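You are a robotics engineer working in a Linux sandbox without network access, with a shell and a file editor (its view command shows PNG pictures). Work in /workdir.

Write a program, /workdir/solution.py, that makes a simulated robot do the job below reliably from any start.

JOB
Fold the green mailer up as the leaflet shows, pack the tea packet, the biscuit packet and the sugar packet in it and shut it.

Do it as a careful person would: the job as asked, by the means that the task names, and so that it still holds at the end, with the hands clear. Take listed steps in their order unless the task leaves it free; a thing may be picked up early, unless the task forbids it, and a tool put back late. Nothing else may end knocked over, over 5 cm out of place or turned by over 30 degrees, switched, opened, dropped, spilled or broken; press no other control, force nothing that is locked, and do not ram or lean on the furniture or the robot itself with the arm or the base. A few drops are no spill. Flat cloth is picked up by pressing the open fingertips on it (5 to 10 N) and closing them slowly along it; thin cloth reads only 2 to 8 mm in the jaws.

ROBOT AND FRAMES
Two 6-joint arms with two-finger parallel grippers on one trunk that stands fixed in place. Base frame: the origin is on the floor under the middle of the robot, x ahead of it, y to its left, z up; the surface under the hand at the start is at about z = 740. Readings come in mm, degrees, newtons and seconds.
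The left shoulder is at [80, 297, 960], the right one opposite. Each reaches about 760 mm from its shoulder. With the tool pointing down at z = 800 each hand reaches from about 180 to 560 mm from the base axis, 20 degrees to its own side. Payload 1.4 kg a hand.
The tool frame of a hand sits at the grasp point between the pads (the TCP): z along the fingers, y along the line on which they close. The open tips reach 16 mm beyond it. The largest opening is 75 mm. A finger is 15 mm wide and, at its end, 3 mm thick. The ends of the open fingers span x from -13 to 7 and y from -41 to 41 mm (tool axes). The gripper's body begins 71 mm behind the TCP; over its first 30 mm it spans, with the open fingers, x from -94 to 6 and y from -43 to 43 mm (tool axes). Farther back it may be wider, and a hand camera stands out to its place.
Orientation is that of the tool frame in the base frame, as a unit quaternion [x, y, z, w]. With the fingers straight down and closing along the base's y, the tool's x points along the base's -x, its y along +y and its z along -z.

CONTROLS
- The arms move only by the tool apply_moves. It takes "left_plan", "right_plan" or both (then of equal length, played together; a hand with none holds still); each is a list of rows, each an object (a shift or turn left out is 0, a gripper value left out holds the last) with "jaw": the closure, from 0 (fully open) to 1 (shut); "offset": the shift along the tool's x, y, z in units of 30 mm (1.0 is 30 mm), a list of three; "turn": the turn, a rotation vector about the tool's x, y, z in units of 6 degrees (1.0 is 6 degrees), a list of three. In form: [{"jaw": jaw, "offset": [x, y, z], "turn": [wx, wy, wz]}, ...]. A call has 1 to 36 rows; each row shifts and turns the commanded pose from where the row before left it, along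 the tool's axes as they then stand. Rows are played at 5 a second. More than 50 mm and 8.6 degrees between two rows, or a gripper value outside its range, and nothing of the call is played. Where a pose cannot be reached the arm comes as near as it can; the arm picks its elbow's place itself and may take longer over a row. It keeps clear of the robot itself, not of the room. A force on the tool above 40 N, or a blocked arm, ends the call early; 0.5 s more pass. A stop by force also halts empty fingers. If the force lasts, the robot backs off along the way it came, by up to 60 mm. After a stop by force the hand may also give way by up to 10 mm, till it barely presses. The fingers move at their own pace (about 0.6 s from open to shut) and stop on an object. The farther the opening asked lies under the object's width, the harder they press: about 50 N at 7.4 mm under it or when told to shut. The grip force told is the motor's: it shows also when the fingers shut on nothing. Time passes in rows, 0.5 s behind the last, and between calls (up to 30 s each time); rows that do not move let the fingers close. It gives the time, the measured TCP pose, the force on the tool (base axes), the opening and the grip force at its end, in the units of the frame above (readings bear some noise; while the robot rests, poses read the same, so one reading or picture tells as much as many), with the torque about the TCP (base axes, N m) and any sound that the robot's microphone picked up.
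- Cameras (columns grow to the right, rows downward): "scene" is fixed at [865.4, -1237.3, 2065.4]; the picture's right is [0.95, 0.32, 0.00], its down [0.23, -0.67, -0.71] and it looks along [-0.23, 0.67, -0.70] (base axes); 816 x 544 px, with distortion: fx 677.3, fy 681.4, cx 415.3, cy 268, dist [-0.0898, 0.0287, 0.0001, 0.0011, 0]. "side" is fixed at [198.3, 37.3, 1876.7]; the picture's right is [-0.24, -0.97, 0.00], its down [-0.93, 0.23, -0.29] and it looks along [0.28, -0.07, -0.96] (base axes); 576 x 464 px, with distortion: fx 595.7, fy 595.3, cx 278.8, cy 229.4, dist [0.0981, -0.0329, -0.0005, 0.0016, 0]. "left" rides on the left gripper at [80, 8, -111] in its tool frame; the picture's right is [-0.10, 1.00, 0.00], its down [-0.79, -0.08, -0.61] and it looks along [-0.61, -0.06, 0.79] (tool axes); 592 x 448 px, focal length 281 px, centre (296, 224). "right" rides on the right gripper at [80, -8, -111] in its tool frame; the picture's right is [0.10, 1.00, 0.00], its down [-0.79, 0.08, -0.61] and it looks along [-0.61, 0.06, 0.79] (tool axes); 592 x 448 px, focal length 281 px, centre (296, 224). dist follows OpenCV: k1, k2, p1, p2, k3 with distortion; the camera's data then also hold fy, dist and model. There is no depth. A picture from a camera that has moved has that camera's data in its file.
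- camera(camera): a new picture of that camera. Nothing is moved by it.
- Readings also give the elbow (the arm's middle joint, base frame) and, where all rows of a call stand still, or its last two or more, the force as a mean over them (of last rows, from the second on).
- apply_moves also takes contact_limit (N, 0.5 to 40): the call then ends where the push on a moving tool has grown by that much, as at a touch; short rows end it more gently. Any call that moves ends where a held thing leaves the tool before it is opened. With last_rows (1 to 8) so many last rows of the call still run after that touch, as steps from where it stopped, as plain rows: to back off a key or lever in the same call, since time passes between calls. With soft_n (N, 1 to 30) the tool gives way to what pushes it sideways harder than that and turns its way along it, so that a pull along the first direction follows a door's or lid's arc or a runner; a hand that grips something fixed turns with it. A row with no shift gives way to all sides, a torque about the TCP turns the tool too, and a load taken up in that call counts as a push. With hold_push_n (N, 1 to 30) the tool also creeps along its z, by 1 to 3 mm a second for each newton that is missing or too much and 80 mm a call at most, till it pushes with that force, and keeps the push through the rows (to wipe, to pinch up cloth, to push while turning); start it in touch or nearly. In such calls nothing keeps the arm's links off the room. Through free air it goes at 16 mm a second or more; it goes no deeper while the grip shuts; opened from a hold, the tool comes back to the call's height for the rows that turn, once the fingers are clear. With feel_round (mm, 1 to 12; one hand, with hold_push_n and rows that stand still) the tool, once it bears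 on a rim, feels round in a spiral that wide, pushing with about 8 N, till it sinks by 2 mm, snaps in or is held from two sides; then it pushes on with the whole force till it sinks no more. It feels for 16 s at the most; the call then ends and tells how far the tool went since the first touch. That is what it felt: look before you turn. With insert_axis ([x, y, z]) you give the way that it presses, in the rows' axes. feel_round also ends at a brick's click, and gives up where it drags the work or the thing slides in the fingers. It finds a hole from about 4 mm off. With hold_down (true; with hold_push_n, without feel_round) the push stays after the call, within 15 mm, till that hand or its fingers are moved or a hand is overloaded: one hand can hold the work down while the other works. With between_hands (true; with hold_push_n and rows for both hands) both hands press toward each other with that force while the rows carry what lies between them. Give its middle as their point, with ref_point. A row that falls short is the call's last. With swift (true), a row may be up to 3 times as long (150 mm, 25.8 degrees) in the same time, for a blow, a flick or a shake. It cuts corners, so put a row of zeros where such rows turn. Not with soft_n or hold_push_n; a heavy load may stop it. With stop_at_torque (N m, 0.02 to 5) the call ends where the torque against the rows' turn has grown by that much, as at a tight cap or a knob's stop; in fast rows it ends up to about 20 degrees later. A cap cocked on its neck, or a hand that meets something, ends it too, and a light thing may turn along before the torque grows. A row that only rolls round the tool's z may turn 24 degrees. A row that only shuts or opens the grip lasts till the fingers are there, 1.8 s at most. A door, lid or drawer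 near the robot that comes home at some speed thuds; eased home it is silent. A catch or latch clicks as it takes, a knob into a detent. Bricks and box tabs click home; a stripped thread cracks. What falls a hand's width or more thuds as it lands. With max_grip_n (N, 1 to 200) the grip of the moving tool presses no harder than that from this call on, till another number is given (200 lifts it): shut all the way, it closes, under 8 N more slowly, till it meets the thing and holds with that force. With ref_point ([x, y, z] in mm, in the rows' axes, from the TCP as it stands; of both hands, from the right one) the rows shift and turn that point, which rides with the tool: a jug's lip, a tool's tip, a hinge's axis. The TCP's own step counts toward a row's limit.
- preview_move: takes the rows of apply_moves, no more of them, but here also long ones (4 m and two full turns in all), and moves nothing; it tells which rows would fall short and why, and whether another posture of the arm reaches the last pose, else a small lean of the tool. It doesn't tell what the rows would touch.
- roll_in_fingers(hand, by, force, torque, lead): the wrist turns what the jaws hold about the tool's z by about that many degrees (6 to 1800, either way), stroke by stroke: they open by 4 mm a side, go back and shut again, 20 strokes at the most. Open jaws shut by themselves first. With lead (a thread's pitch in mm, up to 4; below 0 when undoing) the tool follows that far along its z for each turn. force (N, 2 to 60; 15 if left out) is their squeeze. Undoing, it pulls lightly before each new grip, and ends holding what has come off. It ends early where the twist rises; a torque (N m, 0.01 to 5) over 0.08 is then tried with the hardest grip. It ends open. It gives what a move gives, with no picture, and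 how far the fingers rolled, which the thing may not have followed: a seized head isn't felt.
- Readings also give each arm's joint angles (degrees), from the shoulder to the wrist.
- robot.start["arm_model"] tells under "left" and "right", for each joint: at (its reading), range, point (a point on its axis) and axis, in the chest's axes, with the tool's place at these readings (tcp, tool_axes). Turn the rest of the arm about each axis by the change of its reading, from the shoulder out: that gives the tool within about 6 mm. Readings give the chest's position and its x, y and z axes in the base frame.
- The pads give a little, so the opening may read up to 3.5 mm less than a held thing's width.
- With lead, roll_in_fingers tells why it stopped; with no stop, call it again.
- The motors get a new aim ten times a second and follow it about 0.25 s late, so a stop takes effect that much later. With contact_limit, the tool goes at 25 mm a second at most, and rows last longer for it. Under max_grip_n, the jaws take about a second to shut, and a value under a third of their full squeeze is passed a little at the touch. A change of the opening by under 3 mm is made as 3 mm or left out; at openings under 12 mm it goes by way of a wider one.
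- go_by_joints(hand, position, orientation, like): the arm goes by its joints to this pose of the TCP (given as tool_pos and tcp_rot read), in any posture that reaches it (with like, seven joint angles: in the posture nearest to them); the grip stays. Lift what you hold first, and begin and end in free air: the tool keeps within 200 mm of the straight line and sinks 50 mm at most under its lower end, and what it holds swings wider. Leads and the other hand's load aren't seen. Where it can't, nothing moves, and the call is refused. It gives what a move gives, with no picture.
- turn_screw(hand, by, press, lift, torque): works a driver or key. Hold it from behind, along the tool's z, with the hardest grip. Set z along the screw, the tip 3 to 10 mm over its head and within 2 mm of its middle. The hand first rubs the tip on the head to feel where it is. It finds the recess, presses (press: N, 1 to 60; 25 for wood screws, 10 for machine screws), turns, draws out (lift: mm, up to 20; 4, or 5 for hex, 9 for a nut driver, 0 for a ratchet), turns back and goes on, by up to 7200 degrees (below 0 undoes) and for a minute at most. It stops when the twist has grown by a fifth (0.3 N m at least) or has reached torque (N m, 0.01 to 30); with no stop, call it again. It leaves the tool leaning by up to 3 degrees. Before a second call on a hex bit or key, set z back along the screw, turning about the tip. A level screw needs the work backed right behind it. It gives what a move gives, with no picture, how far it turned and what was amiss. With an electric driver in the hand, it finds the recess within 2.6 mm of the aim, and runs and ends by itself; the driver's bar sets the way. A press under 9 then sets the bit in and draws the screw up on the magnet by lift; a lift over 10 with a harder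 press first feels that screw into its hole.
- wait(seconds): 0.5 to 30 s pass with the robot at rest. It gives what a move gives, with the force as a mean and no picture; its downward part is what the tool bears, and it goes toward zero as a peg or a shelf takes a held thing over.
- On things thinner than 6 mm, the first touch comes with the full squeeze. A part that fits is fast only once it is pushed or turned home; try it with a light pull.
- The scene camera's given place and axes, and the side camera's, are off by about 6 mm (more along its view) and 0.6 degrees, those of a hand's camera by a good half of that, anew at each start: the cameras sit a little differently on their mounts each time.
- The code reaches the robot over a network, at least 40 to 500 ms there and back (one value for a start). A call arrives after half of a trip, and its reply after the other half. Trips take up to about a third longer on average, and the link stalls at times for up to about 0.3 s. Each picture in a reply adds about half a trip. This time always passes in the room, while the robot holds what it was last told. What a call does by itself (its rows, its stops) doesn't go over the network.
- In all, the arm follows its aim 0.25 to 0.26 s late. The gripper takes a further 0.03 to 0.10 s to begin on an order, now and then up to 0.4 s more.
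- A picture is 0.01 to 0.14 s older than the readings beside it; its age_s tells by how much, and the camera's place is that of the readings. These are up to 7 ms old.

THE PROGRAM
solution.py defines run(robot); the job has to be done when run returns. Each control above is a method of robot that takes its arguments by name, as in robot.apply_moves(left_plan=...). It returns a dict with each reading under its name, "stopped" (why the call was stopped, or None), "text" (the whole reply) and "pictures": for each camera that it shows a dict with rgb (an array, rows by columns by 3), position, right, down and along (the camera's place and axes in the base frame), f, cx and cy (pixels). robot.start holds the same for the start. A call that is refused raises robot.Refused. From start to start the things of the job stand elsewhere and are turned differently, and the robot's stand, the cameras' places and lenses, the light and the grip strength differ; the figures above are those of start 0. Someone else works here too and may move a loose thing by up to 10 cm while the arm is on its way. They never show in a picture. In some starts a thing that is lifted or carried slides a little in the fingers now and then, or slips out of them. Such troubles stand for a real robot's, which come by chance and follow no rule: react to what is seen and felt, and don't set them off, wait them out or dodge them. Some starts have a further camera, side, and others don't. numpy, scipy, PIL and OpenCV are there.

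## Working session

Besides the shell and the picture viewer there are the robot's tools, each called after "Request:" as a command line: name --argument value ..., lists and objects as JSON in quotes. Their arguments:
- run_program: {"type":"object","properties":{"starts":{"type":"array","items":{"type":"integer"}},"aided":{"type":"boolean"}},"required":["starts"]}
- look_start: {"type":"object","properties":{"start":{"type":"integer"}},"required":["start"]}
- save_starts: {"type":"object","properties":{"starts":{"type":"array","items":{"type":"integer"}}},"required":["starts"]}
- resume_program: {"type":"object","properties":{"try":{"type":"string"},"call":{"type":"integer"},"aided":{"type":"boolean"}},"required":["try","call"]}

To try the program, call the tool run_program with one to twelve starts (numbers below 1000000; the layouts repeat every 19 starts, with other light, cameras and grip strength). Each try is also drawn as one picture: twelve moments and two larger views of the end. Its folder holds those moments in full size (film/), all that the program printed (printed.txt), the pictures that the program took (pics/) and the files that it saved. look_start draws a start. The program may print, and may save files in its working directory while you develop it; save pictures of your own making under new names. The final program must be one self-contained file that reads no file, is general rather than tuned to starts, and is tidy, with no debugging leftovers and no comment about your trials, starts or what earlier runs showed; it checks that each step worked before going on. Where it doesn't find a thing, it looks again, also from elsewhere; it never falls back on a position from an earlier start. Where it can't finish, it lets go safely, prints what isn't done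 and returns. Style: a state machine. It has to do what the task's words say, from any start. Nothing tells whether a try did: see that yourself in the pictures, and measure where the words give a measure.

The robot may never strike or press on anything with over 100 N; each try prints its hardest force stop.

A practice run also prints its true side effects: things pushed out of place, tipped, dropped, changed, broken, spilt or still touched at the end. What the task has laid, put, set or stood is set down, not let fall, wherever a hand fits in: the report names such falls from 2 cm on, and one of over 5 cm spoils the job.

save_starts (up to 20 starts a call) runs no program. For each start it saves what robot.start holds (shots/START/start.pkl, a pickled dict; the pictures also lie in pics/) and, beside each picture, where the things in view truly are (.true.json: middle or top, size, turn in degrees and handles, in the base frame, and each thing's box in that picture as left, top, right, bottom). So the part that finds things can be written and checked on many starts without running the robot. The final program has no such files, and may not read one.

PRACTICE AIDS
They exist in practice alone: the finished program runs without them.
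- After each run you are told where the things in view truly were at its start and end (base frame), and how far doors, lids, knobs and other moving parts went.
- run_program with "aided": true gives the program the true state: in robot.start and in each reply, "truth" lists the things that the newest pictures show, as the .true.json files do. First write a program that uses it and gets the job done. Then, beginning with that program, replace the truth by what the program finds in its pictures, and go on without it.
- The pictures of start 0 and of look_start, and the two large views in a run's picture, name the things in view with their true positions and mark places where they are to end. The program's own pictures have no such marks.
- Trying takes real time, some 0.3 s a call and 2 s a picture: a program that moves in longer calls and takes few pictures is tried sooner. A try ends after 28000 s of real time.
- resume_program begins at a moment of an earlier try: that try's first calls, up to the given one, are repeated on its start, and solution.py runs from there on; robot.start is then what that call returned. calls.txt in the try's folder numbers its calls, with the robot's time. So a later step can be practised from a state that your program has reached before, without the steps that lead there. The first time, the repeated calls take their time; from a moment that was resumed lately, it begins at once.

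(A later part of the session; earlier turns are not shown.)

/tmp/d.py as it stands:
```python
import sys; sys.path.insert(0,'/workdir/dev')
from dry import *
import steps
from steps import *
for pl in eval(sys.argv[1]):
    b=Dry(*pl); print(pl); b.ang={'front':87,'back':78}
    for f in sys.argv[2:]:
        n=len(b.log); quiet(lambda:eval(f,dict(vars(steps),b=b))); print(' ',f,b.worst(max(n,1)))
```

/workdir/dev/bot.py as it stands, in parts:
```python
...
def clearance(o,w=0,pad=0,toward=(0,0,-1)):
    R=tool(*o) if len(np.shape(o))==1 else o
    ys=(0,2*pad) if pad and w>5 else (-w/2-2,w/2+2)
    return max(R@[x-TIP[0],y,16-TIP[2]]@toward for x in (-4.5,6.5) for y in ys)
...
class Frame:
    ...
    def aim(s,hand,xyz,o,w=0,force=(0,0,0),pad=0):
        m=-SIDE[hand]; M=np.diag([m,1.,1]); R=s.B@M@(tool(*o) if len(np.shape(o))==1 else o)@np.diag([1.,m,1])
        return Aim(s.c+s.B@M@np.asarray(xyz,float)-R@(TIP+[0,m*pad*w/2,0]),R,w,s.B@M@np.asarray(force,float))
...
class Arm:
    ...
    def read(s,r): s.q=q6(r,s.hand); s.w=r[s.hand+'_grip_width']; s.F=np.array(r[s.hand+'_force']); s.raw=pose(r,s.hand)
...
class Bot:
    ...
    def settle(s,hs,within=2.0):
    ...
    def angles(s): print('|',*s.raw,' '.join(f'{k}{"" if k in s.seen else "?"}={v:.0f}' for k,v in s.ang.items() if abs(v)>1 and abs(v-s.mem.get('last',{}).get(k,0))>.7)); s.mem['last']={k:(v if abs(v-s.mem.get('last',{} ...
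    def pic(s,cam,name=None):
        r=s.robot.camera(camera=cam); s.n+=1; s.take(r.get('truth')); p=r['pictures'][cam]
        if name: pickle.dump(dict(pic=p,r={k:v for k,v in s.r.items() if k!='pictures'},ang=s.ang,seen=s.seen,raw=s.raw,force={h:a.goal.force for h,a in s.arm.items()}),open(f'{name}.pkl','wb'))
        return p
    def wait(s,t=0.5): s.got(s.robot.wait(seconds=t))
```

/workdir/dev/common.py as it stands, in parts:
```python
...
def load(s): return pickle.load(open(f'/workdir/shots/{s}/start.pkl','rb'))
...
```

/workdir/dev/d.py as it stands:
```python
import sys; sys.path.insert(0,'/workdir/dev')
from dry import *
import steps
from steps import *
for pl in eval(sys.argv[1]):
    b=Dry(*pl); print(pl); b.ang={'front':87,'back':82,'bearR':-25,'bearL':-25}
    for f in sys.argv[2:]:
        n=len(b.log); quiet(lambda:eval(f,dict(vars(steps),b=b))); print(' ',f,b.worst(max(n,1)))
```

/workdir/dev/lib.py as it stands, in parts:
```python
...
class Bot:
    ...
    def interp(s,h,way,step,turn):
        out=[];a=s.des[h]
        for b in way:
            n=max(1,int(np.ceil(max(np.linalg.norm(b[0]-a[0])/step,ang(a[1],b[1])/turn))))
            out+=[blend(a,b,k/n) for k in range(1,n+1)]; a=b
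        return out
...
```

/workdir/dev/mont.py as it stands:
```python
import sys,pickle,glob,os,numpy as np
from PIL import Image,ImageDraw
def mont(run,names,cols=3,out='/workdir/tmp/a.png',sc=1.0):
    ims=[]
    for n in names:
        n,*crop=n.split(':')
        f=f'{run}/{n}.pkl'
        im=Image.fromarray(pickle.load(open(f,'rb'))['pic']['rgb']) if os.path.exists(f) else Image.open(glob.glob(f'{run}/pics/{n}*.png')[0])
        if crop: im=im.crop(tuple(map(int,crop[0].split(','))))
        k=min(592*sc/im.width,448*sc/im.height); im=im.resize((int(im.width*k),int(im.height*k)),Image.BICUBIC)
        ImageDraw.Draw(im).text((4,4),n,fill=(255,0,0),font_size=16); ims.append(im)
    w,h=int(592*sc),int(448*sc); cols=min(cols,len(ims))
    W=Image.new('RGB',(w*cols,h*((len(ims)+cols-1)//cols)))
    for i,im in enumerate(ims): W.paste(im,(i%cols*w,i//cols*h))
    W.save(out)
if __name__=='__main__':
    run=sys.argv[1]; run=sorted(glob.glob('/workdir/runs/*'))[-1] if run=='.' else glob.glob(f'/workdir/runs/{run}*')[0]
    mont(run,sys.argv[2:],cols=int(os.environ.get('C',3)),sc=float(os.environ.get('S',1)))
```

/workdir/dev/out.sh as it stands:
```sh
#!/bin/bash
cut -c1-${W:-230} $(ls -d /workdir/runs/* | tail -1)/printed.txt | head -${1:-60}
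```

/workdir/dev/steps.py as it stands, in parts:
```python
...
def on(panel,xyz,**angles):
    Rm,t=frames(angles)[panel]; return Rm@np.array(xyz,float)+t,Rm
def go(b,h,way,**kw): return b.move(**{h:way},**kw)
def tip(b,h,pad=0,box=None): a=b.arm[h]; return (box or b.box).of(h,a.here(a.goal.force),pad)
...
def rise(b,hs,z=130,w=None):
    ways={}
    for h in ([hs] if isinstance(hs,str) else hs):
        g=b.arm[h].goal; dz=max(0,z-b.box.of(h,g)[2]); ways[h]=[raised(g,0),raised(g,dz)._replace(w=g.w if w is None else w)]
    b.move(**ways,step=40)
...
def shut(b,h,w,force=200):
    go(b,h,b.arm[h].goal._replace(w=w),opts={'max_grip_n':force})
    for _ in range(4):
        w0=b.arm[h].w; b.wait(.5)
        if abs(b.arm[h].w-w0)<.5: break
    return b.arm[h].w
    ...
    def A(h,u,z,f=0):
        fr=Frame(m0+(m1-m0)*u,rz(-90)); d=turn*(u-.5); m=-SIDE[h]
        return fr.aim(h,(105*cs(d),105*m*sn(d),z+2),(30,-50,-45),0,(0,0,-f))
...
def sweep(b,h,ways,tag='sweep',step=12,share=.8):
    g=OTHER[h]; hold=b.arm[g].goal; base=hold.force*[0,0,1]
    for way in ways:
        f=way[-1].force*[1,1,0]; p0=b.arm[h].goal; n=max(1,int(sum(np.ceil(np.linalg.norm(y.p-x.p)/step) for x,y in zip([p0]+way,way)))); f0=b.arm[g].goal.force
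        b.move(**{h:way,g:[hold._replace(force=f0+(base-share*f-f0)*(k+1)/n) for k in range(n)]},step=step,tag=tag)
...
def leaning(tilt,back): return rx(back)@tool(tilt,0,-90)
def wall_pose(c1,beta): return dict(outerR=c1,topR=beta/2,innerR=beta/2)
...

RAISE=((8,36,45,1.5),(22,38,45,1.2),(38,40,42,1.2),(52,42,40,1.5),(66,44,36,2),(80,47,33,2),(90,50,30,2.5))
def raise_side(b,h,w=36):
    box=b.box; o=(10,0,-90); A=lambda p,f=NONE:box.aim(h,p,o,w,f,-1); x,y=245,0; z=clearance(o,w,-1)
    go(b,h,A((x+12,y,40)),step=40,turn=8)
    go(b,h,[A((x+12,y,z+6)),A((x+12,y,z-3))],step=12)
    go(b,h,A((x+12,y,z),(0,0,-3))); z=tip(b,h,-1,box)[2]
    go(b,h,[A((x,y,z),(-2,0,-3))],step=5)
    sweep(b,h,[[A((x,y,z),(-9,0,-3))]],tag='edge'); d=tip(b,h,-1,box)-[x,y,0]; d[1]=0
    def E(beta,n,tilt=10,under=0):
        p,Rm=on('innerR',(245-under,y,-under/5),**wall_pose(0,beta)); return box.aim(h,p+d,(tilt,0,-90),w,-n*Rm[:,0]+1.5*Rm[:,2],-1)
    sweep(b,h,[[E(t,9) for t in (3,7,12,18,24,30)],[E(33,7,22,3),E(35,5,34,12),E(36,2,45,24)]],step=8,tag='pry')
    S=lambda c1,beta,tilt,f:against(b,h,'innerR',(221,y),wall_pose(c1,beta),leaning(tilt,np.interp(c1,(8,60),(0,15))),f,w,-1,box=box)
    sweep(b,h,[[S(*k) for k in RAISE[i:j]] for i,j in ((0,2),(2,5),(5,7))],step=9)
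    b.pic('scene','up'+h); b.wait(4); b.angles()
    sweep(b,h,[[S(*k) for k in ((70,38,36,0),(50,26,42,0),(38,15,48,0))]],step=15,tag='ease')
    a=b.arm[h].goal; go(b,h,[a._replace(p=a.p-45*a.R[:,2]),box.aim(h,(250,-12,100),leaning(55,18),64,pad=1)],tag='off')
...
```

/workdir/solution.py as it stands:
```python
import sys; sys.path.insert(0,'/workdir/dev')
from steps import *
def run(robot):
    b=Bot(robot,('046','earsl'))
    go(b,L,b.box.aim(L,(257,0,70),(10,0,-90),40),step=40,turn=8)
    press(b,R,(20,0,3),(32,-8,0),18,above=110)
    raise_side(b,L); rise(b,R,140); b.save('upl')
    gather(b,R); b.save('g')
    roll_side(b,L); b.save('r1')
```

```bash
cd /workdir; W=260 dev/out.sh 17
```

```text
186 press r at[20.9  0.7  1.9] e[ 0.9  0.7 -5.1] F[-0.2  0.1 19.8] w0 | [399.0, 8.0, 741.0] -90.0 0 
191 edge l at[224.2   0.7   4.9] e[-3.1  0.7  0.2] F[ 8.5 -1.8  4.5] w37 191 edge r at[17.5 -1.6  2.9] e[-2.5 -1.6 -4.1] F[ 9.9 -1.9 17.5] w0 | [399.0, 8.0, 741.0] -90.0 0 
192 pry l at[217.4   0.2  37.3] e[ 1.9  0.2 -5.5] F[ 7.2  0.2 -0.2] w37 192 pry r at[17.6 -1.9  2.9] e[-2.4 -1.9 -4.2] F[ 8.1 -1.4 17. ] w0 | [399.0, 8.0, 741.0] -90.0 0 innerL=13 topL=13
193 pry l at[226.7  -0.8  25.2] e[ 26.9  -0.8 -16. ] F[ 7.2 -4.4  1.8] w37 193 pry r at[20.2  0.8  2.7] e[ 0.2  0.8 -4.4] F[ 0.9 -0.6 18.6] w0 | [399.0, 8.0, 741.0] -90.0 0 innerL=5 topL=4
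194 sweep l at[174.9  -0.1  88.7] e[-4.1  0.8  2.2] F[ 0.9  2.4 -1.2] w36 194 sweep r at[21.   1.5  2.8] e[ 1.   1.5 -4.2] F[ 0.1 -0.4 17.1] w0 | [399.0, 8.0, 741.0] -90.0 0 
195 sweep l at[ 90.   -5.5 129.5] e[-5.  -2.8 -1.6] F[ 0.4  2.6 -0.2] w36 195 sweep r at[20.   0.4  2.7] e[ 0.   0.4 -4.3] F[ 0.6 -1.1 17.2] w0 | [399.0, 8.0, 741.0] -90.0 0 
196 sweep l at[ 38.7  -5.5 117.4] e[-1.9 -3.2 -5.5] F[ 1.1 -2.5 -0.6] w36 196 sweep r at[20.1  1.1  2.9] e[ 0.1  1.1 -4.1] F[ 0.6 -0.4 17.6] w0 | [399.0, 8.0, 741.0] -90.0 0 
| [399.0, 8.0, 741.0] -90.0 0 
199 ease l at[175.   -3.2  98.9] e[ 0.9 -1.1 -2.5] F[-1.1 -2.8  0.8] w36 199 ease r at[21.2  0.5  2.4] e[ 1.2  0.5 -4.6] F[ 0.2 -0.6 17.9] w0 | [399.0, 8.0, 741.0] -90.0 0 
200 off l at[267.6  -4.2  70.7] e[-0.7 -0.3 -4.4] F[-2.9 -2.4  1.5] w64 | [399.0, 8.0, 741.0] -90.0 0 
SAVED upl call 201
204 on ear r at[71.7 -0.6 71.1] e[-0.3  2.4  2.1] F[ 1.   2.4 11.5] w70 | [399.0, 8.0, 741.0] -90.0 0 fearR=86
205 draw r at[74.6  8.  68.2] e[2.6 4.  0.2] F[ 1.3 -1.8  9.3] w70 | [399.0, 8.0, 741.0] -90.0 0 fearR=83 front=92
206 off r at[74.   6.3 83.8] e[2.  2.3 1.8] F[-0.4 -0.6 -1.5] w70 | [399.0, 8.0, 741.0] -90.0 0 front=91
207 on ear r at[71.8  5.2 71.1] e[-0.2  2.2  2.1] F[ 0.8 -1.8 12.7] w70 | [399.0, 8.0, 742.0] -90.0 0 bearR=77
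208 draw r at[70.7 -6.6 68. ] e[-1.3 -1.6 -0. ] F[0.1 1.4 7.6] w70 | [400.0, 8.0, 741.0] -90.0 0 bearR=75 back=92
SAVED g call 209
```

```bash
cd /workdir; python3 - <<'E'
s=open('dev/steps.py').read()
i=s.index("RAISE=((8,36,45"); j=s.index("    S=lambda c1,beta,tilt,f:against")
s=s[:i]+'''RAISE=((0,22,50,.5),(8,28,48,1),(22,32,45,1.2),(38,36,42,1.2),(52,40,40,1.5),(66,44,36,2),(80,47,33,2),(90,50,30,2.5))
def pry_side(b,h,w=36):
    box=b.box; o=(10,0,-90); A=lambda p,f=NONE:box.aim(h,p,o,w,f,-1); x,y=245,0; z=clearance(o,w,-1)
    go(b,h,A((x+12,y,40)),step=40,turn=8)
    go(b,h,[A((x+12,y,z+6)),A((x+12,y,z-3))],step=12)
    go(b,h,A((x+12,y,z),(0,0,-3))); b.mem['floor']=tip(b,h,-1,box)[2]-z; z+=b.mem['floor']
    go(b,h,[A((x,y,z),(-2,0,-3))],step=5)
    sweep(b,h,[[A((x,y,z),(-9,0,-3))]],tag='edge'); d=tip(b,h,-1,box)-[x,y,0]; d[1]=0
    def E(beta,n,t):
        p,Rm=on('innerR',(245,y,0),**wall_pose(0,beta)); return box.aim(h,p+d,(np.interp(beta,(20,70),(10,-5)),0,-90),w,-n*Rm[:,0]+t*Rm[:,2],-1)
    sweep(b,h,[[E(t,9,1.5+t/50) for t in ts] for ts in ((3,7,12,18,24,30),(37,44,51),(58,65,72))],step=8,tag='pry'); b.wait(2)
    sweep(b,h,[[E(t,n,0) for t,n in ((60,5),(45,3),(30,1),(25,0))]+[A((268,y,45))]],step=15,tag='free')
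def raise_side(b,h,w=36):
    box=b.box; y=0; o=(50,0,-90); z=clearance(o,w,-1)+b.mem['floor']+3; A=lambda x,dz=0:box.aim(h,(x,y,z+dz),o,w,pad=-1)
    go(b,h,[A(268,20),A(260)],step=25,turn=8); b.settle(h); go(b,h,A(226),step=10,tag='under')
'''+s[j:]
s=s.replace("for i,j in ((0,2),(2,5),(5,7))],step=9)","for i,j in ((0,3),(3,6),(6,8))],step=9)")
open('dev/steps.py','w').write(s)
E
sed -i 's/    raise_side(b,L)/    pry_side(b,L); raise_side(b,L)/' solution.py
python3 dev/d.py "[(399,8,-90)]" "(go(b,L,b.box.aim(L,(257,0,70),(10,0,-90),40),step=40,turn=8),press(b,R,(20,0,3),(32,-8,0),18,above=110))" "pry_side(b,L)" "raise_side(b,L)" 
```

```text
(399, 8, -90)
  (go(b,L,b.box.aim(L,(257,0,70),(10,0,-90),40),step=40,turn=8),press(b,R,(20,0,3),(32,-8,0),18,above=110)) joint 17@1go:9  board 99@1go:9  leaf 99@1go:9  hands 99@1go:9  dp 89@3press  
  pry_side(b,L) joint 35@11pry  board 99@4go:9  leaf 99@4go:9  hands 99@4go:9  dp 89@12free  
  raise_side(b,L) joint 29@19off  board 99@13go:9  leaf 99@13go:9  hands 10@17sweep  dp 89@18ease  
```

Request:
resume_program --try "046_start12" --call 182 --aided true

```text
start 12: the program ran to its end; ended at 511 s after 50 calls; force stops 0; side effects: tp box left side is still touched; tp box left inner is still touched; tp box front is still touched; tp box right back ear is still touched; picture: runs/050_start12/film.png
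truly, at the start (base frame, mm): green mailer middle [408.0, 50.0, 741.0], turned -90.0 degrees; tea packet middle [303.0, 476.0, 748.0], turned 45.0 degrees; green mailer inside top [412.0, 50.0, 743.0], turned -90.0 degrees; biscuit packet middle [433.0, 354.0, 748.0], turned -27.0 degrees; sugar packet middle [297.0, -202.0, 748.0], turned -116.0 degrees; green mailer right front ear middle [314.0, -67.0, 741.0], turned to -0.0 degrees (shut 90.0, open 0.0); green mailer front wall middle [313.0, 49.0, 741.0], turned to -0.0 degrees (shut 90.0, open 0.0); green mailer right outer wall middle [408.0, -80.0, 741.0], turned to -0.0 degrees (shut 90.0, open 0.0); green mailer left inner wall middle [407.0, 259.0, 741.0], turned to 0.0 degrees (shut 90.0, open 0.0); green mailer right wall top middle [408.0, -120.0, 741.0], turned to 0.0 degrees (shut 90.0, open 0.0); green mailer left wall top middle [407.0, 220.0, 741.0], turned to 0.0 degrees (shut 90.0, open 0.0); green mailer left front ear middle [313.0, 166.0, 741.0], turned to -0.0 degrees (shut 90.0, open 0.0); green mailer right inner wall middle [408.0, -159.0, 741.0], turned to 0.0 degrees (shut 90.0, open 0.0); green mailer left outer wall middle [407.0, 180.0, 741.0], turned to -0.0 degrees (shut 90.0, open 0.0); green mailer right back ear middle [502.0, -66.0, 741.0], turned to 0.0 degrees (shut 90.0, open 0.0); green mailer back wall middle [503.0, 50.0, 741.0], turned to -0.0 degrees (shut 90.0, open 0.0)
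truly, at the end (base frame, mm): green mailer middle [401.0, -5.0, 742.0], turned -89.0 degrees; tea packet middle [303.0, 476.0, 748.0], turned 45.0 degrees; green mailer inside top [405.0, -5.0, 743.0], turned -89.0 degrees; biscuit packet middle [468.0, 452.0, 748.0], turned 0.0 degrees; sugar packet middle [403.0, -396.0, 748.0], turned 180.0 degrees; green mailer left inner wall middle [399.0, 82.0, 782.0], turned to 121.8 degrees (shut 90.0, open 0.0); green mailer left outer wall middle [399.0, 88.0, 778.0], turned to 90.4 degrees (shut 90.0, open 0.0); green mailer left front ear middle [365.0, 84.0, 778.0], turned to 89.9 degrees (shut 90.0, open 0.0); green mailer left wall top middle [399.0, 85.0, 816.0], turned to 57.7 degrees (shut 90.0, open 0.0); green mailer right front ear middle [369.0, -99.0, 778.0], turned to 81.8 degrees (shut 90.0, open 0.0); green mailer left back ear middle [431.0, 86.0, 776.0], turned to 89.9 degrees (shut 90.0, open 0.0); green mailer right back ear middle [436.0, -99.0, 776.0], turned to 79.1 degrees (shut 90.0, open 0.0); green mailer right outer wall middle [405.0, -135.0, 742.0], turned to 0.0 degrees (shut 90.0, open 0.0); green mailer front wall middle [341.0, -6.0, 778.0], turned to 87.2 degrees (shut 90.0, open 0.0); green mailer right lid wing middle [470.0, -113.0, 871.0], turned to 0.1 degrees (shut 90.0, open 0.0); green mailer back wall middle [460.0, -3.0, 778.0], turned to 91.2 degrees (shut 90.0, open 0.0)
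truly, parts that move: green mailer right front ear turns from 90 (shut) to 0 (open) degrees: -0 at the start, -0 to 85.8 on the way, 81.8 at the end; green mailer front wall turns from 90 (shut) to 0 (open) degrees: -0 at the start, -0 to 92.3 on the way, 87.2 at the end; green mailer right outer wall turns from 90 (shut) to 0 (open) degrees: -0 at the start, -0 to 0.3 on the way, 0 at the end; green mailer left inner wall turns from 90 (shut) to 0 (open) degrees: 0 at the start, 0 to 132.4 on the way, 121.8 at the end; green mailer right wall top turns from 90 (shut) to 0 (open) degrees: 0 at the start, 0 to 0.8 on the way, 0.7 at the end; green mailer left wall top turns from 90 (shut) to 0 (open) degrees: 0 at the start, 0 to 57.7 on the way, 57.7 at the end; green mailer left front ear turns from 90 (shut) to 0 (open) degrees: -0 at the start, -0 to 90.1 on the way, 89.9 at the end; green mailer right inner wall turns from 90 (shut) to 0 (open) degrees: 0 at the start, 0 to 0 on the way, -0 at the end
 -92.0 0 
204 ease l at[173.4  -3.2  98.8] e[-0.7 -1.2 -2.6] F[-0.8 -2.9  0.8] w36 204 ease r at[20.4  1.4  2.5] e[ 1.3  2.8 -4.6] F[-0.2 -0.  18.8] w0 | [401.0, 7.0, 741.0] -92.0 0 innerL=18 topL=4 fearL=86 outerL=45 bearL=76
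205 off l at[268.1  -5.7  71.3] e[-0.2 -1.8 -3.7] F[-2.1 -1.9  0.3] w64 | [401.0, 7.0, 741.0] -92.0 0 
SAVED upl call 206
   settle r [-2.5 -0.9 -1.1]
   settle r [-2.7 -1.  -1.7]
   settle r [-2.9  0.9 -1.9]
212 on ear r at[72.9 -0.2 70.5] e[0.9 2.8 1.5] F[0.4 1.7 9.6] w70 | [401.0, 7.0, 742.0] -92.0 0 front=86
213 draw r at[74.1  7.4 68.7] e[2.1 3.4 0.7] F[ 0.2 -1.4  8.4] w70 | [401.0, 7.0, 741.0] -92.0 0 fearR=82 front=92
214 off r at[74.4  4.5 83.4] e[2.4 0.5 1.4] F[-0.1  0.3 -2.1] w70 | [401.0, 7.0, 741.0] -92.0 0 front=90
215 on ear r at[72.3  1.3 68.9] e[ 0.3 -1.7 -0.1] F[ 1.5 -2.2 12. ] w70 | [401.0, 7.0, 742.0] -92.0 0 back=79
216 draw r at[ 72.4 -14.8  63.6] e[ 0.4 -7.6 -4.4] F[-0.   0.1  6.8] w70 | [403.0, 7.0, 742.0] -91.0 0 front=89 bearR=72 back=92
SAVED g call 217
218 behind l at[202.3  -2.   57.5] e[-2.4  1.9 -1.9] F[ 1.7  3.  -1.6] w64 | [403.0, 7.0, 742.0] -91.0 0 outerL=43
219 sweep l at[113.5 -10.5  99.5] e[-3.1 -4.6 -4.8] F[ 1.3  0.4 -1.6] w64 219 sweep r at[ 71.8 -15.9  63.6] e[-0.2 -8.6 -4.4] F[ 2.2 -3.6  5.2] w70 | [403.0, 7.0, 741.0] -91.0 0 innerL=24 topL=7 fearL=89 outerL=83 bearR=73 bearL=89
221 sweep l at[80.4 -7.5 90.1] e[-4.9 -6.9 -3.1] F[ 3.7 -1.2 -0.4] w64 221 sweep r at[ 67.1 -14.1  63.5] e[-0.4 -6.2 -4.5] F[ 2.  -1.8  5.6] w70 | [400.0, 3.0, 741.0] -88.0 0 innerL=50 topL=20 fearL=90 outerL=90 bearR=76 bearL=90 wingL=-3
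223 sweep l at[73.7 -6.9 59.5] e[-5.  -5.2 -5.1] F[1.1 0.6 3.3] w64 223 sweep r at[ 67.  -13.8  63.7] e[-0.6 -5.9 -4.3] F[ 1.4 -2.   4.7] w70 | [400.0, 3.0, 741.0] -88.0 0 innerL=93 wingL=-2
225 sweep l at[74.1 -9.  41.5] e[-6.9 -4.2 -4.3] F[ 2.  -1.7  2.6] w40 225 sweep r at[ 65.3 -14.8  62.2] e[ 0.8 -6.  -5.8] F[ 1.3 -2.3  4. ] w70 | [401.0, 0.0, 741.0] -88.0 0 innerL=124 topL=17 back=91
227 sweep l at[84.9 -7.7 37.5] e[-10.6  -3.4   4.8] F[ 2.7 -3.5  6.3] w20 227 sweep r at[ 61.6 -14.8  59.8] e[ 2.  -7.2 -8.2] F[ 1.4 -0.8  3.4] w70 | [400.0, -5.0, 741.0] -88.0 0 front=87 innerL=132 topL=31 bearR=77
229 sweep l at[88.1 -7.1 36.7] e[-13.5  -2.2   6.8] F[-1.3  0.5  3.9] w12 229 sweep r at[ 61.5 -15.9  59.7] e[ 2.  -7.3 -8.3] F[ 1.6 -1.   3.4] w70 | [401.0, -5.0, 741.0] -88.0 0 innerL=125 topL=50 bearR=78
8.9
| [401.0, -5.0, 742.0] -89.0 0 innerL=122 topL=58 bearR=79
SAVED r1 call 232
```

```bash
cd /workdir; W=260 dev/out.sh 17
```

```text
186 press r at[20.6  2.3  2.8] e[ 0.6  2.3 -4.2] F[-0.6  0.  18.6] w0 | [399.0, 8.0, 741.0] -90.0 0 
191 edge l at[223.8   0.    4.7] e[-3.5  0.   0.1] F[ 8.5 -2.2  4.6] w37 191 edge r at[17.  -1.   2.8] e[-3.  -1.  -4.3] F[ 9.8 -1.3 18.2] w0 | [399.0, 8.0, 741.0] -90.0 0 
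192 pry l at[215.8   0.3  39.2] e[ 1.   0.3 -2.5] F[ 7.4 -0.1  0.2] w37 192 pry r at[17.2 -1.4  2.7] e[-2.8 -1.4 -4.4] F[ 8.6 -1.4 17.5] w0 | [399.0, 8.0, 741.0] -90.0 0 innerL=14 topL=14
193 pry l at[199.1  -0.3  58.6] e[ 1.5 -0.3 -2.6] F[ 6.2 -0.1  2.4] w37 193 pry r at[17.  -0.7  3.3] e[-3.  -0.7 -3.8] F[ 5.8 -0.8 17.4] w0 | [399.0, 8.0, 741.0] -90.0 0 innerL=35 topL=15
194 pry l at[183.1  -4.7  63.6] e[ 7.9  3.4 -9.8] F[10.1 -3.4  2.2] w35 194 pry r at[16.8 -0.7  2.8] e[-2.2  0.6 -4.2] F[ 4.6 -0.6 17.5] w0 | [401.0, 7.0, 741.0] -92.0 0 innerL=16 wingL=-3
196 free l at[250.7 -10.1  48.9] e[-0.3  0.6  0.7] F[-0.4  0.7 -1.4] w36 196 free r at[19.9  1.7  2.4] e[ 0.8  3.  -4.6] F[ 0.5 -0.2 20.2] w0 | [401.0, 7.0, 741.0] -92.0 0 
198 under l at[214.5   0.6  18.4] e[ 0.1  0.6 -0.8] F[ 2.3  3.2 -1.4] w36 | [401.0, 7.0, 741.0] -92.0 0 
199 sweep l at[182.7  -0.3  82.8] e[-0.6  0.6 -0.6] F[ 1.8  2.4 -1.3] w36 199 sweep r at[19.6  2.4  2.5] e[ 0.6  3.7 -4.5] F[ 1.  -1.1 18.8] w0 | [401.0, 7.0, 741.0] -92.0 0 innerL=26 topL=8 outerL=21 wingL=-1
200 sweep l at[ 92.1  -3.5 130.1] e[-2.9 -0.8 -1. ] F[2.3 1.9 0.2] w36 200 sweep r at[18.7  1.9  3. ] e[-0.3  3.2 -4. ] F[ 1.5 -0.4 17.9] w0 | [401.0, 7.0, 741.0] -92.0 0 innerL=32 topL=10 outerL=68 back=78 bearL=84
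201 sweep l at[ 40.3  -3.3 117.4] e[-0.2 -1.  -5.6] F[ 3.8 -4.3  1. ] w36 201 sweep r at[18.7  2.   3. ] e[-0.4  3.3 -4. ] F[ 0.  -0.7 17.6] w0 | [401.0, 7.0, 741.0] -92.0 0 innerL=40 topL=15 fearL=90 outerL=90 bearL=90
| [401.0, 7.0, 741.0] -92.0 0 
204 ease l at[173.4  -3.2  98.8] e[-0.7 -1.2 -2.6] F[-0.8 -2.9  0.8] w36 204 ease r at[20.4  1.4  2.5] e[ 1.3  2.8 -4.6] F[-0.2 -0.  18.8] w0 | [401.0, 7.0, 741.0] -92.0 0 innerL=18 topL=4 fearL=86 outerL=45 bearL=76
205 off l at[268.1  -5.7  71.3] e[-0.2 -1.8 -3.7] F[-2.1 -1.9  0.3] w64 | [401.0, 7.0, 741.0] -92.0 0 
SAVED upl call 206
   settle r [-2.5 -0.9 -1.1]
   settle r [-2.7 -1.  -1.7]
   settle r [-2.9  0.9 -1.9]
```

```bash
cd /workdir; cat > solution.py <<'E'
import sys; sys.path.insert(0,'/workdir/dev')
from steps import *
def run(robot):
    b=Bot(robot,('050','r1')); b.pic('left','l0'); b.pic('right','r0')
    A=lambda f,w=0,z=40:b.box.aim(L,(90,-10,z),leaning(0,18),w,(0,0,-f))
    go(b,L,A(3),tag='centre',opts={'max_grip_n':8}); rise(b,R,130)
    for f in (8,14,20,26):
        go(b,L,A(f),tag=f'down {f}',hold=3)
    b.pic('left','l1'); b.pic('right','r1')
    go(b,L,A(0),tag='easy'); shut(b,L,24); b.angles(); b.pic('left','l2')
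E
```

```text
(no output)
```

Request:
resume_program --try "050_start12" --call 232 --aided true

```text
start 12: the program ran to its end; ended at 526 s after 14 calls; force stops 0; side effects: tp box left side is still touched; tp box left inner is still touched; picture: runs/051_start12/film.png
truly, at the start (base frame, mm): green mailer middle [408.0, 50.0, 741.0], turned -90.0 degrees; tea packet middle [303.0, 476.0, 748.0], turned 45.0 degrees; green mailer inside top [412.0, 50.0, 743.0], turned -90.0 degrees; biscuit packet middle [433.0, 354.0, 748.0], turned -27.0 degrees; sugar packet middle [297.0, -202.0, 748.0], turned -116.0 degrees; green mailer right front ear middle [314.0, -67.0, 741.0], turned to -0.0 degrees (shut 90.0, open 0.0); green mailer front wall middle [313.0, 49.0, 741.0], turned to -0.0 degrees (shut 90.0, open 0.0); green mailer right outer wall middle [408.0, -80.0, 741.0], turned to -0.0 degrees (shut 90.0, open 0.0); green mailer left inner wall middle [407.0, 259.0, 741.0], turned to 0.0 degrees (shut 90.0, open 0.0); green mailer right wall top middle [408.0, -120.0, 741.0], turned to 0.0 degrees (shut 90.0, open 0.0); green mailer left wall top middle [407.0, 220.0, 741.0], turned to 0.0 degrees (shut 90.0, open 0.0); green mailer left front ear middle [313.0, 166.0, 741.0], turned to -0.0 degrees (shut 90.0, open 0.0); green mailer right inner wall middle [408.0, -159.0, 741.0], turned to 0.0 degrees (shut 90.0, open 0.0); green mailer left outer wall middle [407.0, 180.0, 741.0], turned to -0.0 degrees (shut 90.0, open 0.0); green mailer right back ear middle [502.0, -66.0, 741.0], turned to 0.0 degrees (shut 90.0, open 0.0); green mailer back wall middle [503.0, 50.0, 741.0], turned to -0.0 degrees (shut 90.0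, open 0.0)
truly, at the end (base frame, mm): green mailer middle [388.0, 15.0, 753.0], turned -88.0 degrees; tea packet middle [303.0, 476.0, 748.0], turned 45.0 degrees; green mailer inside top [392.0, 15.0, 754.0], turned -88.0 degrees; biscuit packet middle [468.0, 452.0, 748.0], turned 0.0 degrees; sugar packet middle [403.0, -396.0, 748.0], turned 180.0 degrees; green mailer left front ear middle [356.0, 103.0, 796.0], turned to 89.5 degrees (shut 90.0, open 0.0); green mailer left inner wall middle [391.0, 93.0, 797.0], turned to 116.3 degrees (shut 90.0, open 0.0); green mailer left outer wall middle [390.0, 107.0, 791.0], turned to 89.6 degrees (shut 90.0, open 0.0); green mailer left wall top middle [396.0, 104.0, 829.0], turned to 48.8 degrees (shut 90.0, open 0.0); green mailer left back ear middle [421.0, 105.0, 784.0], turned to 89.5 degrees (shut 90.0, open 0.0); green mailer right lid wing middle [477.0, -94.0, 868.0], turned to 0.1 degrees (shut 90.0, open 0.0); green mailer front wall middle [333.0, 11.0, 798.0], turned to 87.2 degrees (shut 90.0, open 0.0); green mailer right front ear middle [363.0, -81.0, 792.0], turned to 81.8 degrees (shut 90.0, open 0.0); green mailer right back ear middle [429.0, -81.0, 780.0], turned to 75.8 degrees (shut 90.0, open 0.0); green mailer back wall middle [451.0, 16.0, 780.0], turned to 91.1 degrees (shut 90.0, open 0.0); green mailer lid middle [473.0, 15.0, 871.0], turned to -9.7 degrees (shut 90.0, open 0.0)
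truly, parts that move: green mailer right front ear turns from 90 (shut) to 0 (open) degrees: -0 at the start, -0 to 85.8 on the way, 81.8 at the end; green mailer front wall turns from 90 (shut) to 0 (open) degrees: -0 at the start, -0 to 92.3 on the way, 87.2 at the end; green mailer right outer wall turns from 90 (shut) to 0 (open) degrees: -0 at the start, -0 to 1.5 on the way, 1.5 at the end; green mailer left inner wall turns from 90 (shut) to 0 (open) degrees: 0 at the start, 0 to 132.4 on the way, 116.3 at the end; green mailer right wall top turns from 90 (shut) to 0 (open) degrees: 0 at the start, 0 to 0.8 on the way, 0.7 at the end; green mailer left wall top turns from 90 (shut) to 0 (open) degrees: 0 at the start, 0 to 60.6 on the way, 48.8 at the end; green mailer left front ear turns from 90 (shut) to 0 (open) degrees: -0 at the start, -0 to 90.1 on the way, 89.5 at the end; green mailer right inner wall turns from 90 (shut) to 0 (open) degrees: 0 at the start, 0 to 0 on the way, -0 at the end
235 centre l at[86.4 -7.  40.9] e[-0.7 -0.4  0.9] F[ 2.3 -1.1 -1.9] w9 | [400.0, -2.0, 744.0] -88.0 1 outerR=2 innerL=120 topL=59 bearR=78
237 down 8 l at[87.5 -6.4 35.6] e[-0.3 -0.4 -4.4] F[-0.8  1.7  4.8] w9 | [394.0, 1.0, 741.0] -88.0 0 innerL=120 topL=60 bearR=76
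238 down 14 l at[86.8 -6.4 33.3] e[-3.2  3.6 -6.7] F[-1.2  2.6 10. ] w9 | [394.0, 1.0, 742.0] -88.0 0 
239 down 20 l at[ 88.3 -11.4  23.3] e[  1.4  -2.3 -16.7] F[-1.7  2.7 11.8] w9 | [393.0, 4.0, 741.0] -88.0 0 
240 down 26 l at[ 89.8 -10.9  16.6] e[  1.9  -4.8 -23.4] F[-2.1  2.2 10.7] w9 | [389.0, 6.0, 741.0] -88.0 0 
243 easy l at[ 87.8 -11.4  35.2] e[-0.1 -2.3 -4.8] F[-0.4  1.  -1.9] w9 | [388.0, 8.0, 758.0] -88.0 1 
| [388.0, 15.0, 753.0] -88.0 9 innerL=116 topL=49 outerL=90
```

```bash
cd /workdir; python3 dev/mont.py . l0 r0 l1 r1 l2
```

```text
(no output)
```

View /workdir/tmp/a.png

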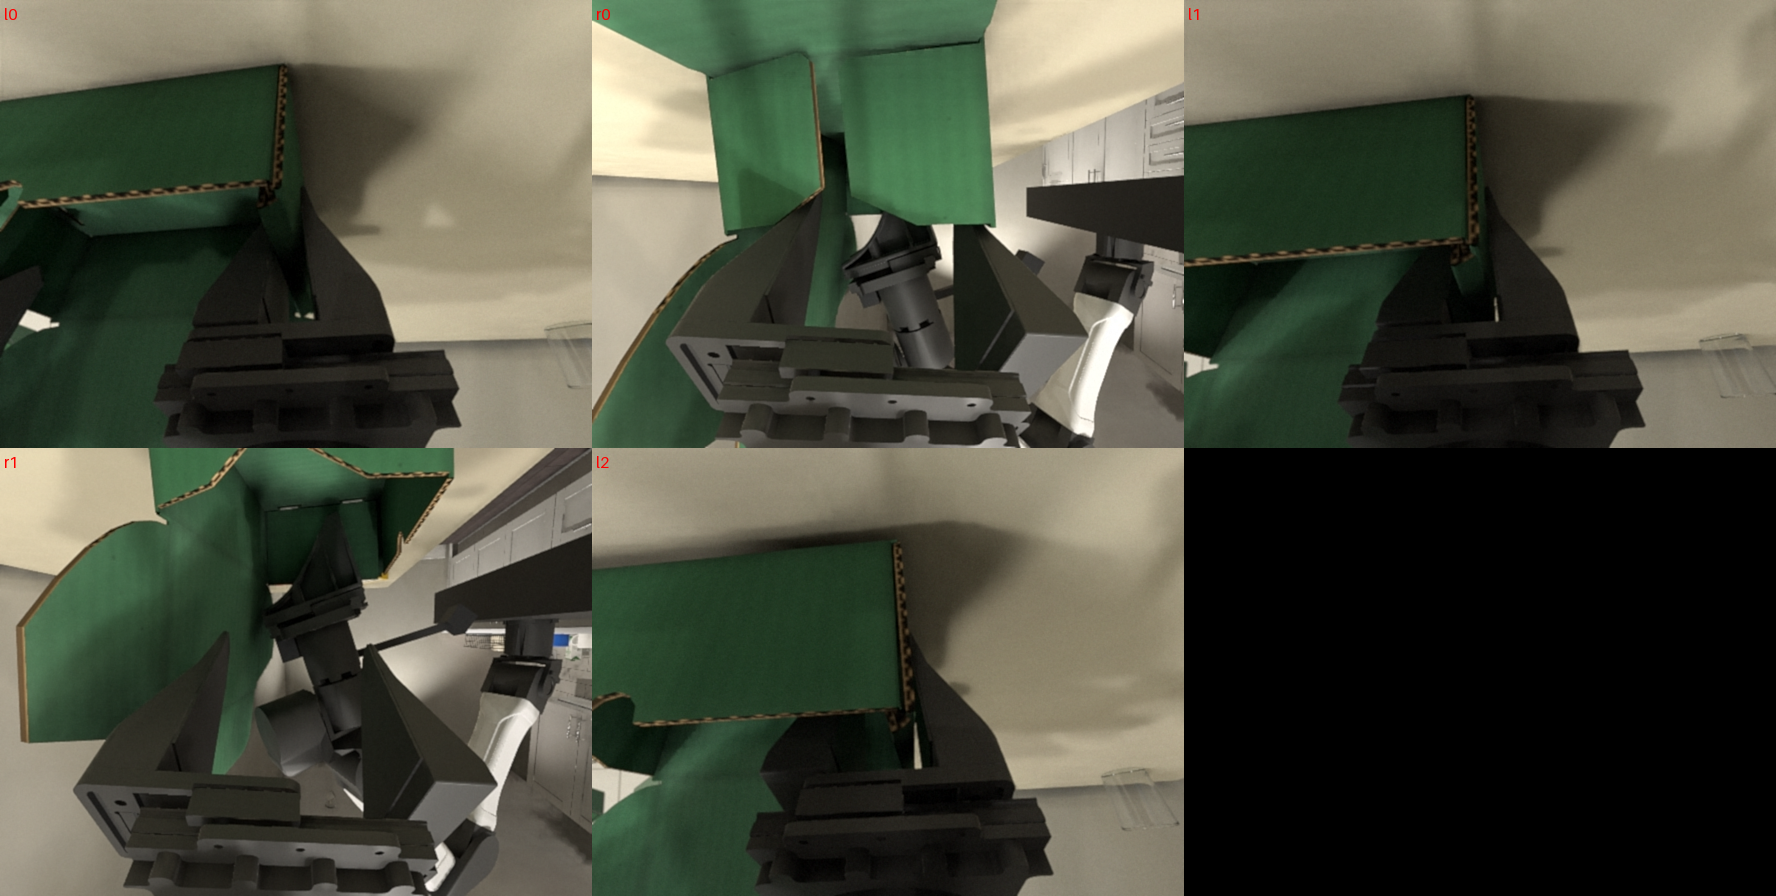

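```bash
cd /workdir; cat > solution.py <<'E'
import sys; sys.path.insert(0,'/workdir/dev')
from steps import *
def run(robot):
    b=Bot(robot,('050','r1')); box=b.box
    A=lambda f,w=0,z=14:box.aim(L,(90,5,z),leaning(0,30),w,(0,0,-f))
    go(b,L,box.aim(L,(90,-8,38),leaning(0,18),15),tag='centre',hold=3)
    go(b,L,A(0,15,18),step=8,tag='deep'); rise(b,R,130)
    print(shut(b,L,0,5))
    for f in (6,12,18,24,30):
        go(b,L,A(f),tag=f'down {f}',hold=3)
    b.pic('left','l1'); b.pic('right','r1'); z=tip(b,L)[2]
    go(b,L,A(3,0,z),tag='easy'); shut(b,L,24); b.angles(); b.pic('left','l2'); go(b,L,A(0,24,30),tag='up'); b.pic('right','r2')
E
```

```text
(no output)
```

Request:
resume_program --try "050_start12" --call 232 --aided true

```text
start 12: the program ran to its end; ended at 535 s after 19 calls; force stops 0; side effects: tp box left side is still touched; tp box left inner is still touched; tp box left roll is still touched; picture: runs/052_start12/film.png
truly, at the start (base frame, mm): green mailer middle [408.0, 50.0, 741.0], turned -90.0 degrees; tea packet middle [303.0, 476.0, 748.0], turned 45.0 degrees; green mailer inside top [412.0, 50.0, 743.0], turned -90.0 degrees; biscuit packet middle [433.0, 354.0, 748.0], turned -27.0 degrees; sugar packet middle [297.0, -202.0, 748.0], turned -116.0 degrees; green mailer right front ear middle [314.0, -67.0, 741.0], turned to -0.0 degrees (shut 90.0, open 0.0); green mailer front wall middle [313.0, 49.0, 741.0], turned to -0.0 degrees (shut 90.0, open 0.0); green mailer right outer wall middle [408.0, -80.0, 741.0], turned to -0.0 degrees (shut 90.0, open 0.0); green mailer left inner wall middle [407.0, 259.0, 741.0], turned to 0.0 degrees (shut 90.0, open 0.0); green mailer right wall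 top middle [408.0, -120.0, 741.0], turned to 0.0 degrees (shut 90.0, open 0.0); green mailer left wall top middle [407.0, 220.0, 741.0], turned to 0.0 degrees (shut 90.0, open 0.0); green mailer left front ear middle [313.0, 166.0, 741.0], turned to -0.0 degrees (shut 90.0, open 0.0); green mailer right inner wall middle [408.0, -159.0, 741.0], turned to 0.0 degrees (shut 90.0, open 0.0); green mailer left outer wall middle [407.0, 180.0, 741.0], turned to -0.0 degrees (shut 90.0, open 0.0); green mailer right back ear middle [502.0, -66.0, 741.0], turned to 0.0 degrees (shut 90.0, open 0.0); green mailer back wall middle [503.0, 50.0, 741.0], turned to -0.0 degrees (shut 90.0, open 0.0)
truly, at the end (base frame, mm): green mailer middle [405.0, 2.0, 748.0], turned -89.0 degrees; tea packet middle [303.0, 476.0, 748.0], turned 45.0 degrees; green mailer inside top [409.0, 2.0, 750.0], turned -89.0 degrees; biscuit packet middle [468.0, 452.0, 748.0], turned 0.0 degrees; sugar packet middle [403.0, -396.0, 748.0], turned 180.0 degrees; green mailer left outer wall middle [404.0, 95.0, 788.0], turned to 89.4 degrees (shut 90.0, open 0.0); green mailer left inner wall middle [405.0, 80.0, 793.0], turned to 108.8 degrees (shut 90.0, open 0.0); green mailer left front ear middle [369.0, 90.0, 790.0], turned to 89.5 degrees (shut 90.0, open 0.0); green mailer left back ear middle [436.0, 92.0, 785.0], turned to 89.5 degrees (shut 90.0, open 0.0); green mailer left wall top middle [406.0, 91.0, 826.0], turned to 58.0 degrees (shut 90.0, open 0.0); green mailer right lid wing middle [479.0, -110.0, 871.0], turned to 0.1 degrees (shut 90.0, open 0.0); green mailer front wall middle [345.0, -1.0, 787.0], turned to 85.8 degrees (shut 90.0, open 0.0); green mailer right front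 ear middle [373.0, -93.0, 783.0], turned to 81.8 degrees (shut 90.0, open 0.0); green mailer back wall middle [465.0, 2.0, 782.0], turned to 91.1 degrees (shut 90.0, open 0.0); green mailer lid middle [477.0, -1.0, 875.0], turned to -9.5 degrees (shut 90.0, open 0.0); green mailer right back ear middle [441.0, -95.0, 778.0], turned to 74.7 degrees (shut 90.0, open 0.0)
truly, parts that move: green mailer right front ear turns from 90 (shut) to 0 (open) degrees: -0 at the start, -0 to 81.8 on the way, 81.8 at the end; green mailer front wall turns from 90 (shut) to 0 (open) degrees: -0 at the start, -0 to 87.2 on the way, 85.8 at the end; green mailer right outer wall turns from 90 (shut) to 0 (open) degrees: -0 at the start, -0 to 2 on the way, 0 at the end; green mailer left inner wall turns from 90 (shut) to 0 (open) degrees: 0 at the start, 0 to 124.1 on the way, 108.8 at the end; green mailer right wall top turns from 90 (shut) to 0 (open) degrees: 0 at the start, 0 to 0 on the way, 0 at the end; green mailer left wall top turns from 90 (shut) to 0 (open) degrees: 0 at the start, 0 to 69.5 on the way, 58 at the end; green mailer left front ear turns from 90 (shut) to 0 (open) degrees: -0 at the start, -0 to 90 on the way, 89.5 at the end; green mailer right inner wall turns from 90 (shut) to 0 (open) degrees: 0 at the start, 0 to 0 on the way, 0 at the end
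233 centre l at[83.8 -7.3 43. ] e[-3.3  2.7  5. ] F[ 2.1 -1.4 -1.9] w15 | [403.0, -2.0, 745.0] -89.0 2 front=86 outerR=2 innerL=124 topL=47 bearR=76
234 deep l at[85.6 -3.3 22.4] e[-6.1  6.   4.4] F[ 1.1 -0.4  4.9] w15 | [409.0, -7.0, 741.0] -93.0 0 topL=50 bearR=75
8.9
239 down 6 l at[86.6 -3.8 17.8] e[-5.7  5.2  3.8] F[-1.1 -0.   8.9] w9 | [415.0, -7.0, 742.0] -89.0 0 innerL=119 topL=60
240 down 12 l at[86.1 -2.9 15.1] e[-6.2  5.   1.1] F[-0.   2.2 13.5] w9 | [414.0, -7.0, 742.0] -89.0 0 innerL=118 topL=61
241 down 18 l at[87.4 -4.5 13.4] e[-4.8  3.5 -0.6] F[-0.6  2.3 17.8] w9 | [414.0, -7.0, 742.0] -89.0 0 innerL=118 topL=62
242 down 24 l at[88.2 -4.6 12.4] e[-4.1  3.4 -1.6] F[-0.2  2.4 24.5] w9 | [414.0, -7.0, 742.0] -89.0 0 innerL=112 topL=68
243 down 30 l at[89.3 -6.3  8.1] e[-3.   1.7 -5.9] F[-0.3  4.7 29.8] w9 | [414.0, -7.0, 742.0] -89.0 0 innerL=111 topL=69
246 easy l at[87.4 -3.  14.5] e[-4.8  5.   6.4] F[ 1.  -2.1 12.1] w9 | [414.0, -7.0, 742.0] -89.0 0 
| [414.0, -7.0, 743.0] -89.0 1 innerL=100 topL=68 outerL=89
250 up l at[80.9 -2.8 27.9] e[-2.1 -3.6 -2.1] F[ 0.8 -0.7 -2.3] w24 | [405.0, 2.0, 748.0] -89.0 3 innerL=109 topL=58
```

```bash
cd /workdir; for r in 040 041; do echo $r; sed 's/ at\[[^|]*|/ |/' runs/${r}_start12/printed.txt | cut -c1-170 | grep -v SAVED | head -24; done; grep -h '  !' runs/*/printed.txt | cut -c1-100 | sort | uniq -c | sort -rn | head -20
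```

```text
040
360
041
180 press l | [399.0, 10.0, 741.0] -89.0 0 
185 edge r | [399.0, 10.0, 741.0] -89.0 0 
186 sweep r | [399.0, 10.0, 741.0] -89.0 0 outerR=3 topR=5 innerR=5
187 sweep r | [399.0, 10.0, 741.0] -89.0 0 outerR=34 topR=15 innerR=14
188 sweep r | [399.0, 10.0, 741.0] -89.0 0 fearR=106 outerR=92 topR=24 bearR=98
| [399.0, 10.0, 741.0] -89.0 0 topR=25
191 ease r | [399.0, 10.0, 741.0] -89.0 0 fearR=84 outerR=58 topR=12 innerR=2
192 off r | [399.0, 10.0, 741.0] -89.0 0 
193 behind r | [399.0, 10.0, 741.0] -89.0 0 outerR=50 bearR=78
194 sweep r | [399.0, 10.0, 741.0] -89.0 0 fearR=89 outerR=88 topR=13 bearR=89
196 sweep r | [399.0, 10.0, 741.0] -89.0 0 fearR=107 outerR=93 topR=45 innerR=13 bearR=101
198 sweep r | [399.0, 10.0, 741.0] -89.0 0 topR=55 innerR=47 bearR=104
200 sweep r | [399.0, 10.0, 741.0] -89.0 0 fearR=103 front=81 topR=42 innerR=85 bearR=98
202 sweep r | [399.0, 10.0, 741.0] -89.0 0 fearR=90 outerR=90 topR=32 innerR=113 bearR=89
204 sweep r | [399.0, 10.0, 741.0] -89.0 0 
27.8
| [399.0, 10.0, 741.0] -89.0 0 innerR=112
{'fearR': 89.5, 'front': 81.1, 'outerR': 89.6, 'innerL': -0.1, 'topR': 31.7, 'topL': 0.7, 'fearL': 84.3, 'innerR': 111.6, 'outerL': 0.0, 'bearR': 89.4, 'back': 72.0, 'bea
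      6   ! stops so far: 1
      2   ! stopped in row 6 (right hand): the force on the tool passed its limit at 40 N (the readings are 
      2   ! right hand out of reach, approached as far as the arm can: row 1 (row 1: the arm would meet the 
      2   ! left hand out of reach, approached as far as the arm can: row 2 (row 2: the arm is stretched; sh
      2   ! left hand out of reach, approached as far as the arm can: row 1 (row 1: the arm would meet the o
      1   ! the right forearm leant on something, up to 15 N | stopped in row 13 (right hand): the arm was b
      1   ! stops so far: 1 | stopped in row 7 (right hand): the arm was blocked; the commanded pose is now 
      1   ! stopped in row 7 (right hand): the held thing left the tool; the commanded pose is now the measu
      1   ! stopped in row 6 (left hand): the force on the tool passed its limit at 40 N (the readings are f
      1   ! stopped in row 3 (left hand): the force on the tool passed its limit at 40 N (the readings are f
      1   ! stopped in row 1 (left hand): the arm was blocked (hand on something outside); the commanded pos
      1   ! right hand out of reach, approached as far as the arm can: row 3 (row 3: the arm would meet the 
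      1   ! right hand out of reach, approached as far as the arm can: row 24 (row 24: the arm would meet th
      1   ! right hand out of reach, approached as far as the arm can: row 17 (row 17: the arm would meet th
      1   ! right hand out of reach, approached as far as the arm can: row 15 (row 15: the arm would meet th
      1   ! left hand out of reach, approached as far as the arm can: row 7 (row 7: joint 6 at its end (1 is
      1   ! left hand out of reach, approached as far as the arm can: row 5 (row 5: the arm can't take that 
      1   ! left hand out of reach, approached as far as the arm can: row 35 (row 35: joint 6 at its end (1 
      1   ! left hand out of reach, approached as far as the arm can: row 3 (row 3: the arm would meet the r
      1   ! left hand out of reach, approached as far as the arm can: row 3 (row 3: the arm can't take that 
```

```bash
cd /workdir; python3 - <<'E'
import json
d=json.load(open('shots/12/pics/000_scene.true.json'))
for t in d['things']:
    if 'left' in t['name'] or t['name'] in('green mailer','green mailer inside'): print({k:v for k,v in t.items() if k!='box'})
E
S=1.3 C=2 python3 dev/mont.py 052 r1:220,20,420,170 r2:220,20,420,170 l1:200,60,400,330 l2:200,60,400,330
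```

```text
{'name': 'green mailer', 'centre': [408.0, 50.0, 741.0], 'size': [186.0, 118.0, 3.0], 'yaw': -90.0, 'tilt': 0, 'foot_top_z': [740.0, 743.0]}
{'name': 'green mailer inside', 'top': [412.0, 50.0, 743.0], 'size': [142.0, 91.0], 'yaw': -90.0}
{'name': 'green mailer left inner wall', 'centre': [407.0, 259.0, 741.0], 'handles': [[407.0, 287.0, 741.0]], 'moves': 'turns', 'axis': [1.0, 0.0, 0.0], 'pivot': [407.0, 223.0, 741.0], 'now': 0.0, 'shut_open': [90.0, 0.0]}
{'name': 'green mailer left wall top', 'centre': [407.0, 220.0, 741.0], 'moves': 'turns', 'axis': [1.0, 0.0, 0.0], 'pivot': [407.0, 216.0, 741.0], 'now': 0.0, 'shut_open': [90.0, 0.0]}
{'name': 'green mailer left front ear', 'centre': [313.0, 166.0, 741.0], 'handles': [[317.0, 186.0, 741.0]], 'moves': 'turns', 'axis': [1.0, 0.0, 0.0], 'pivot': [311.0, 139.0, 741.0], 'now': -0.0, 'shut_open': [90.0, 0.0]}
{'name': 'green mailer left outer wall', 'centre': [407.0, 180.0, 741.0], 'moves': 'turns', 'axis': [1.0, 0.0, 0.0], 'pivot': [407.0, 143.0, 741.0], 'now': -0.0, 'shut_open': [90.0, 0.0]}
```

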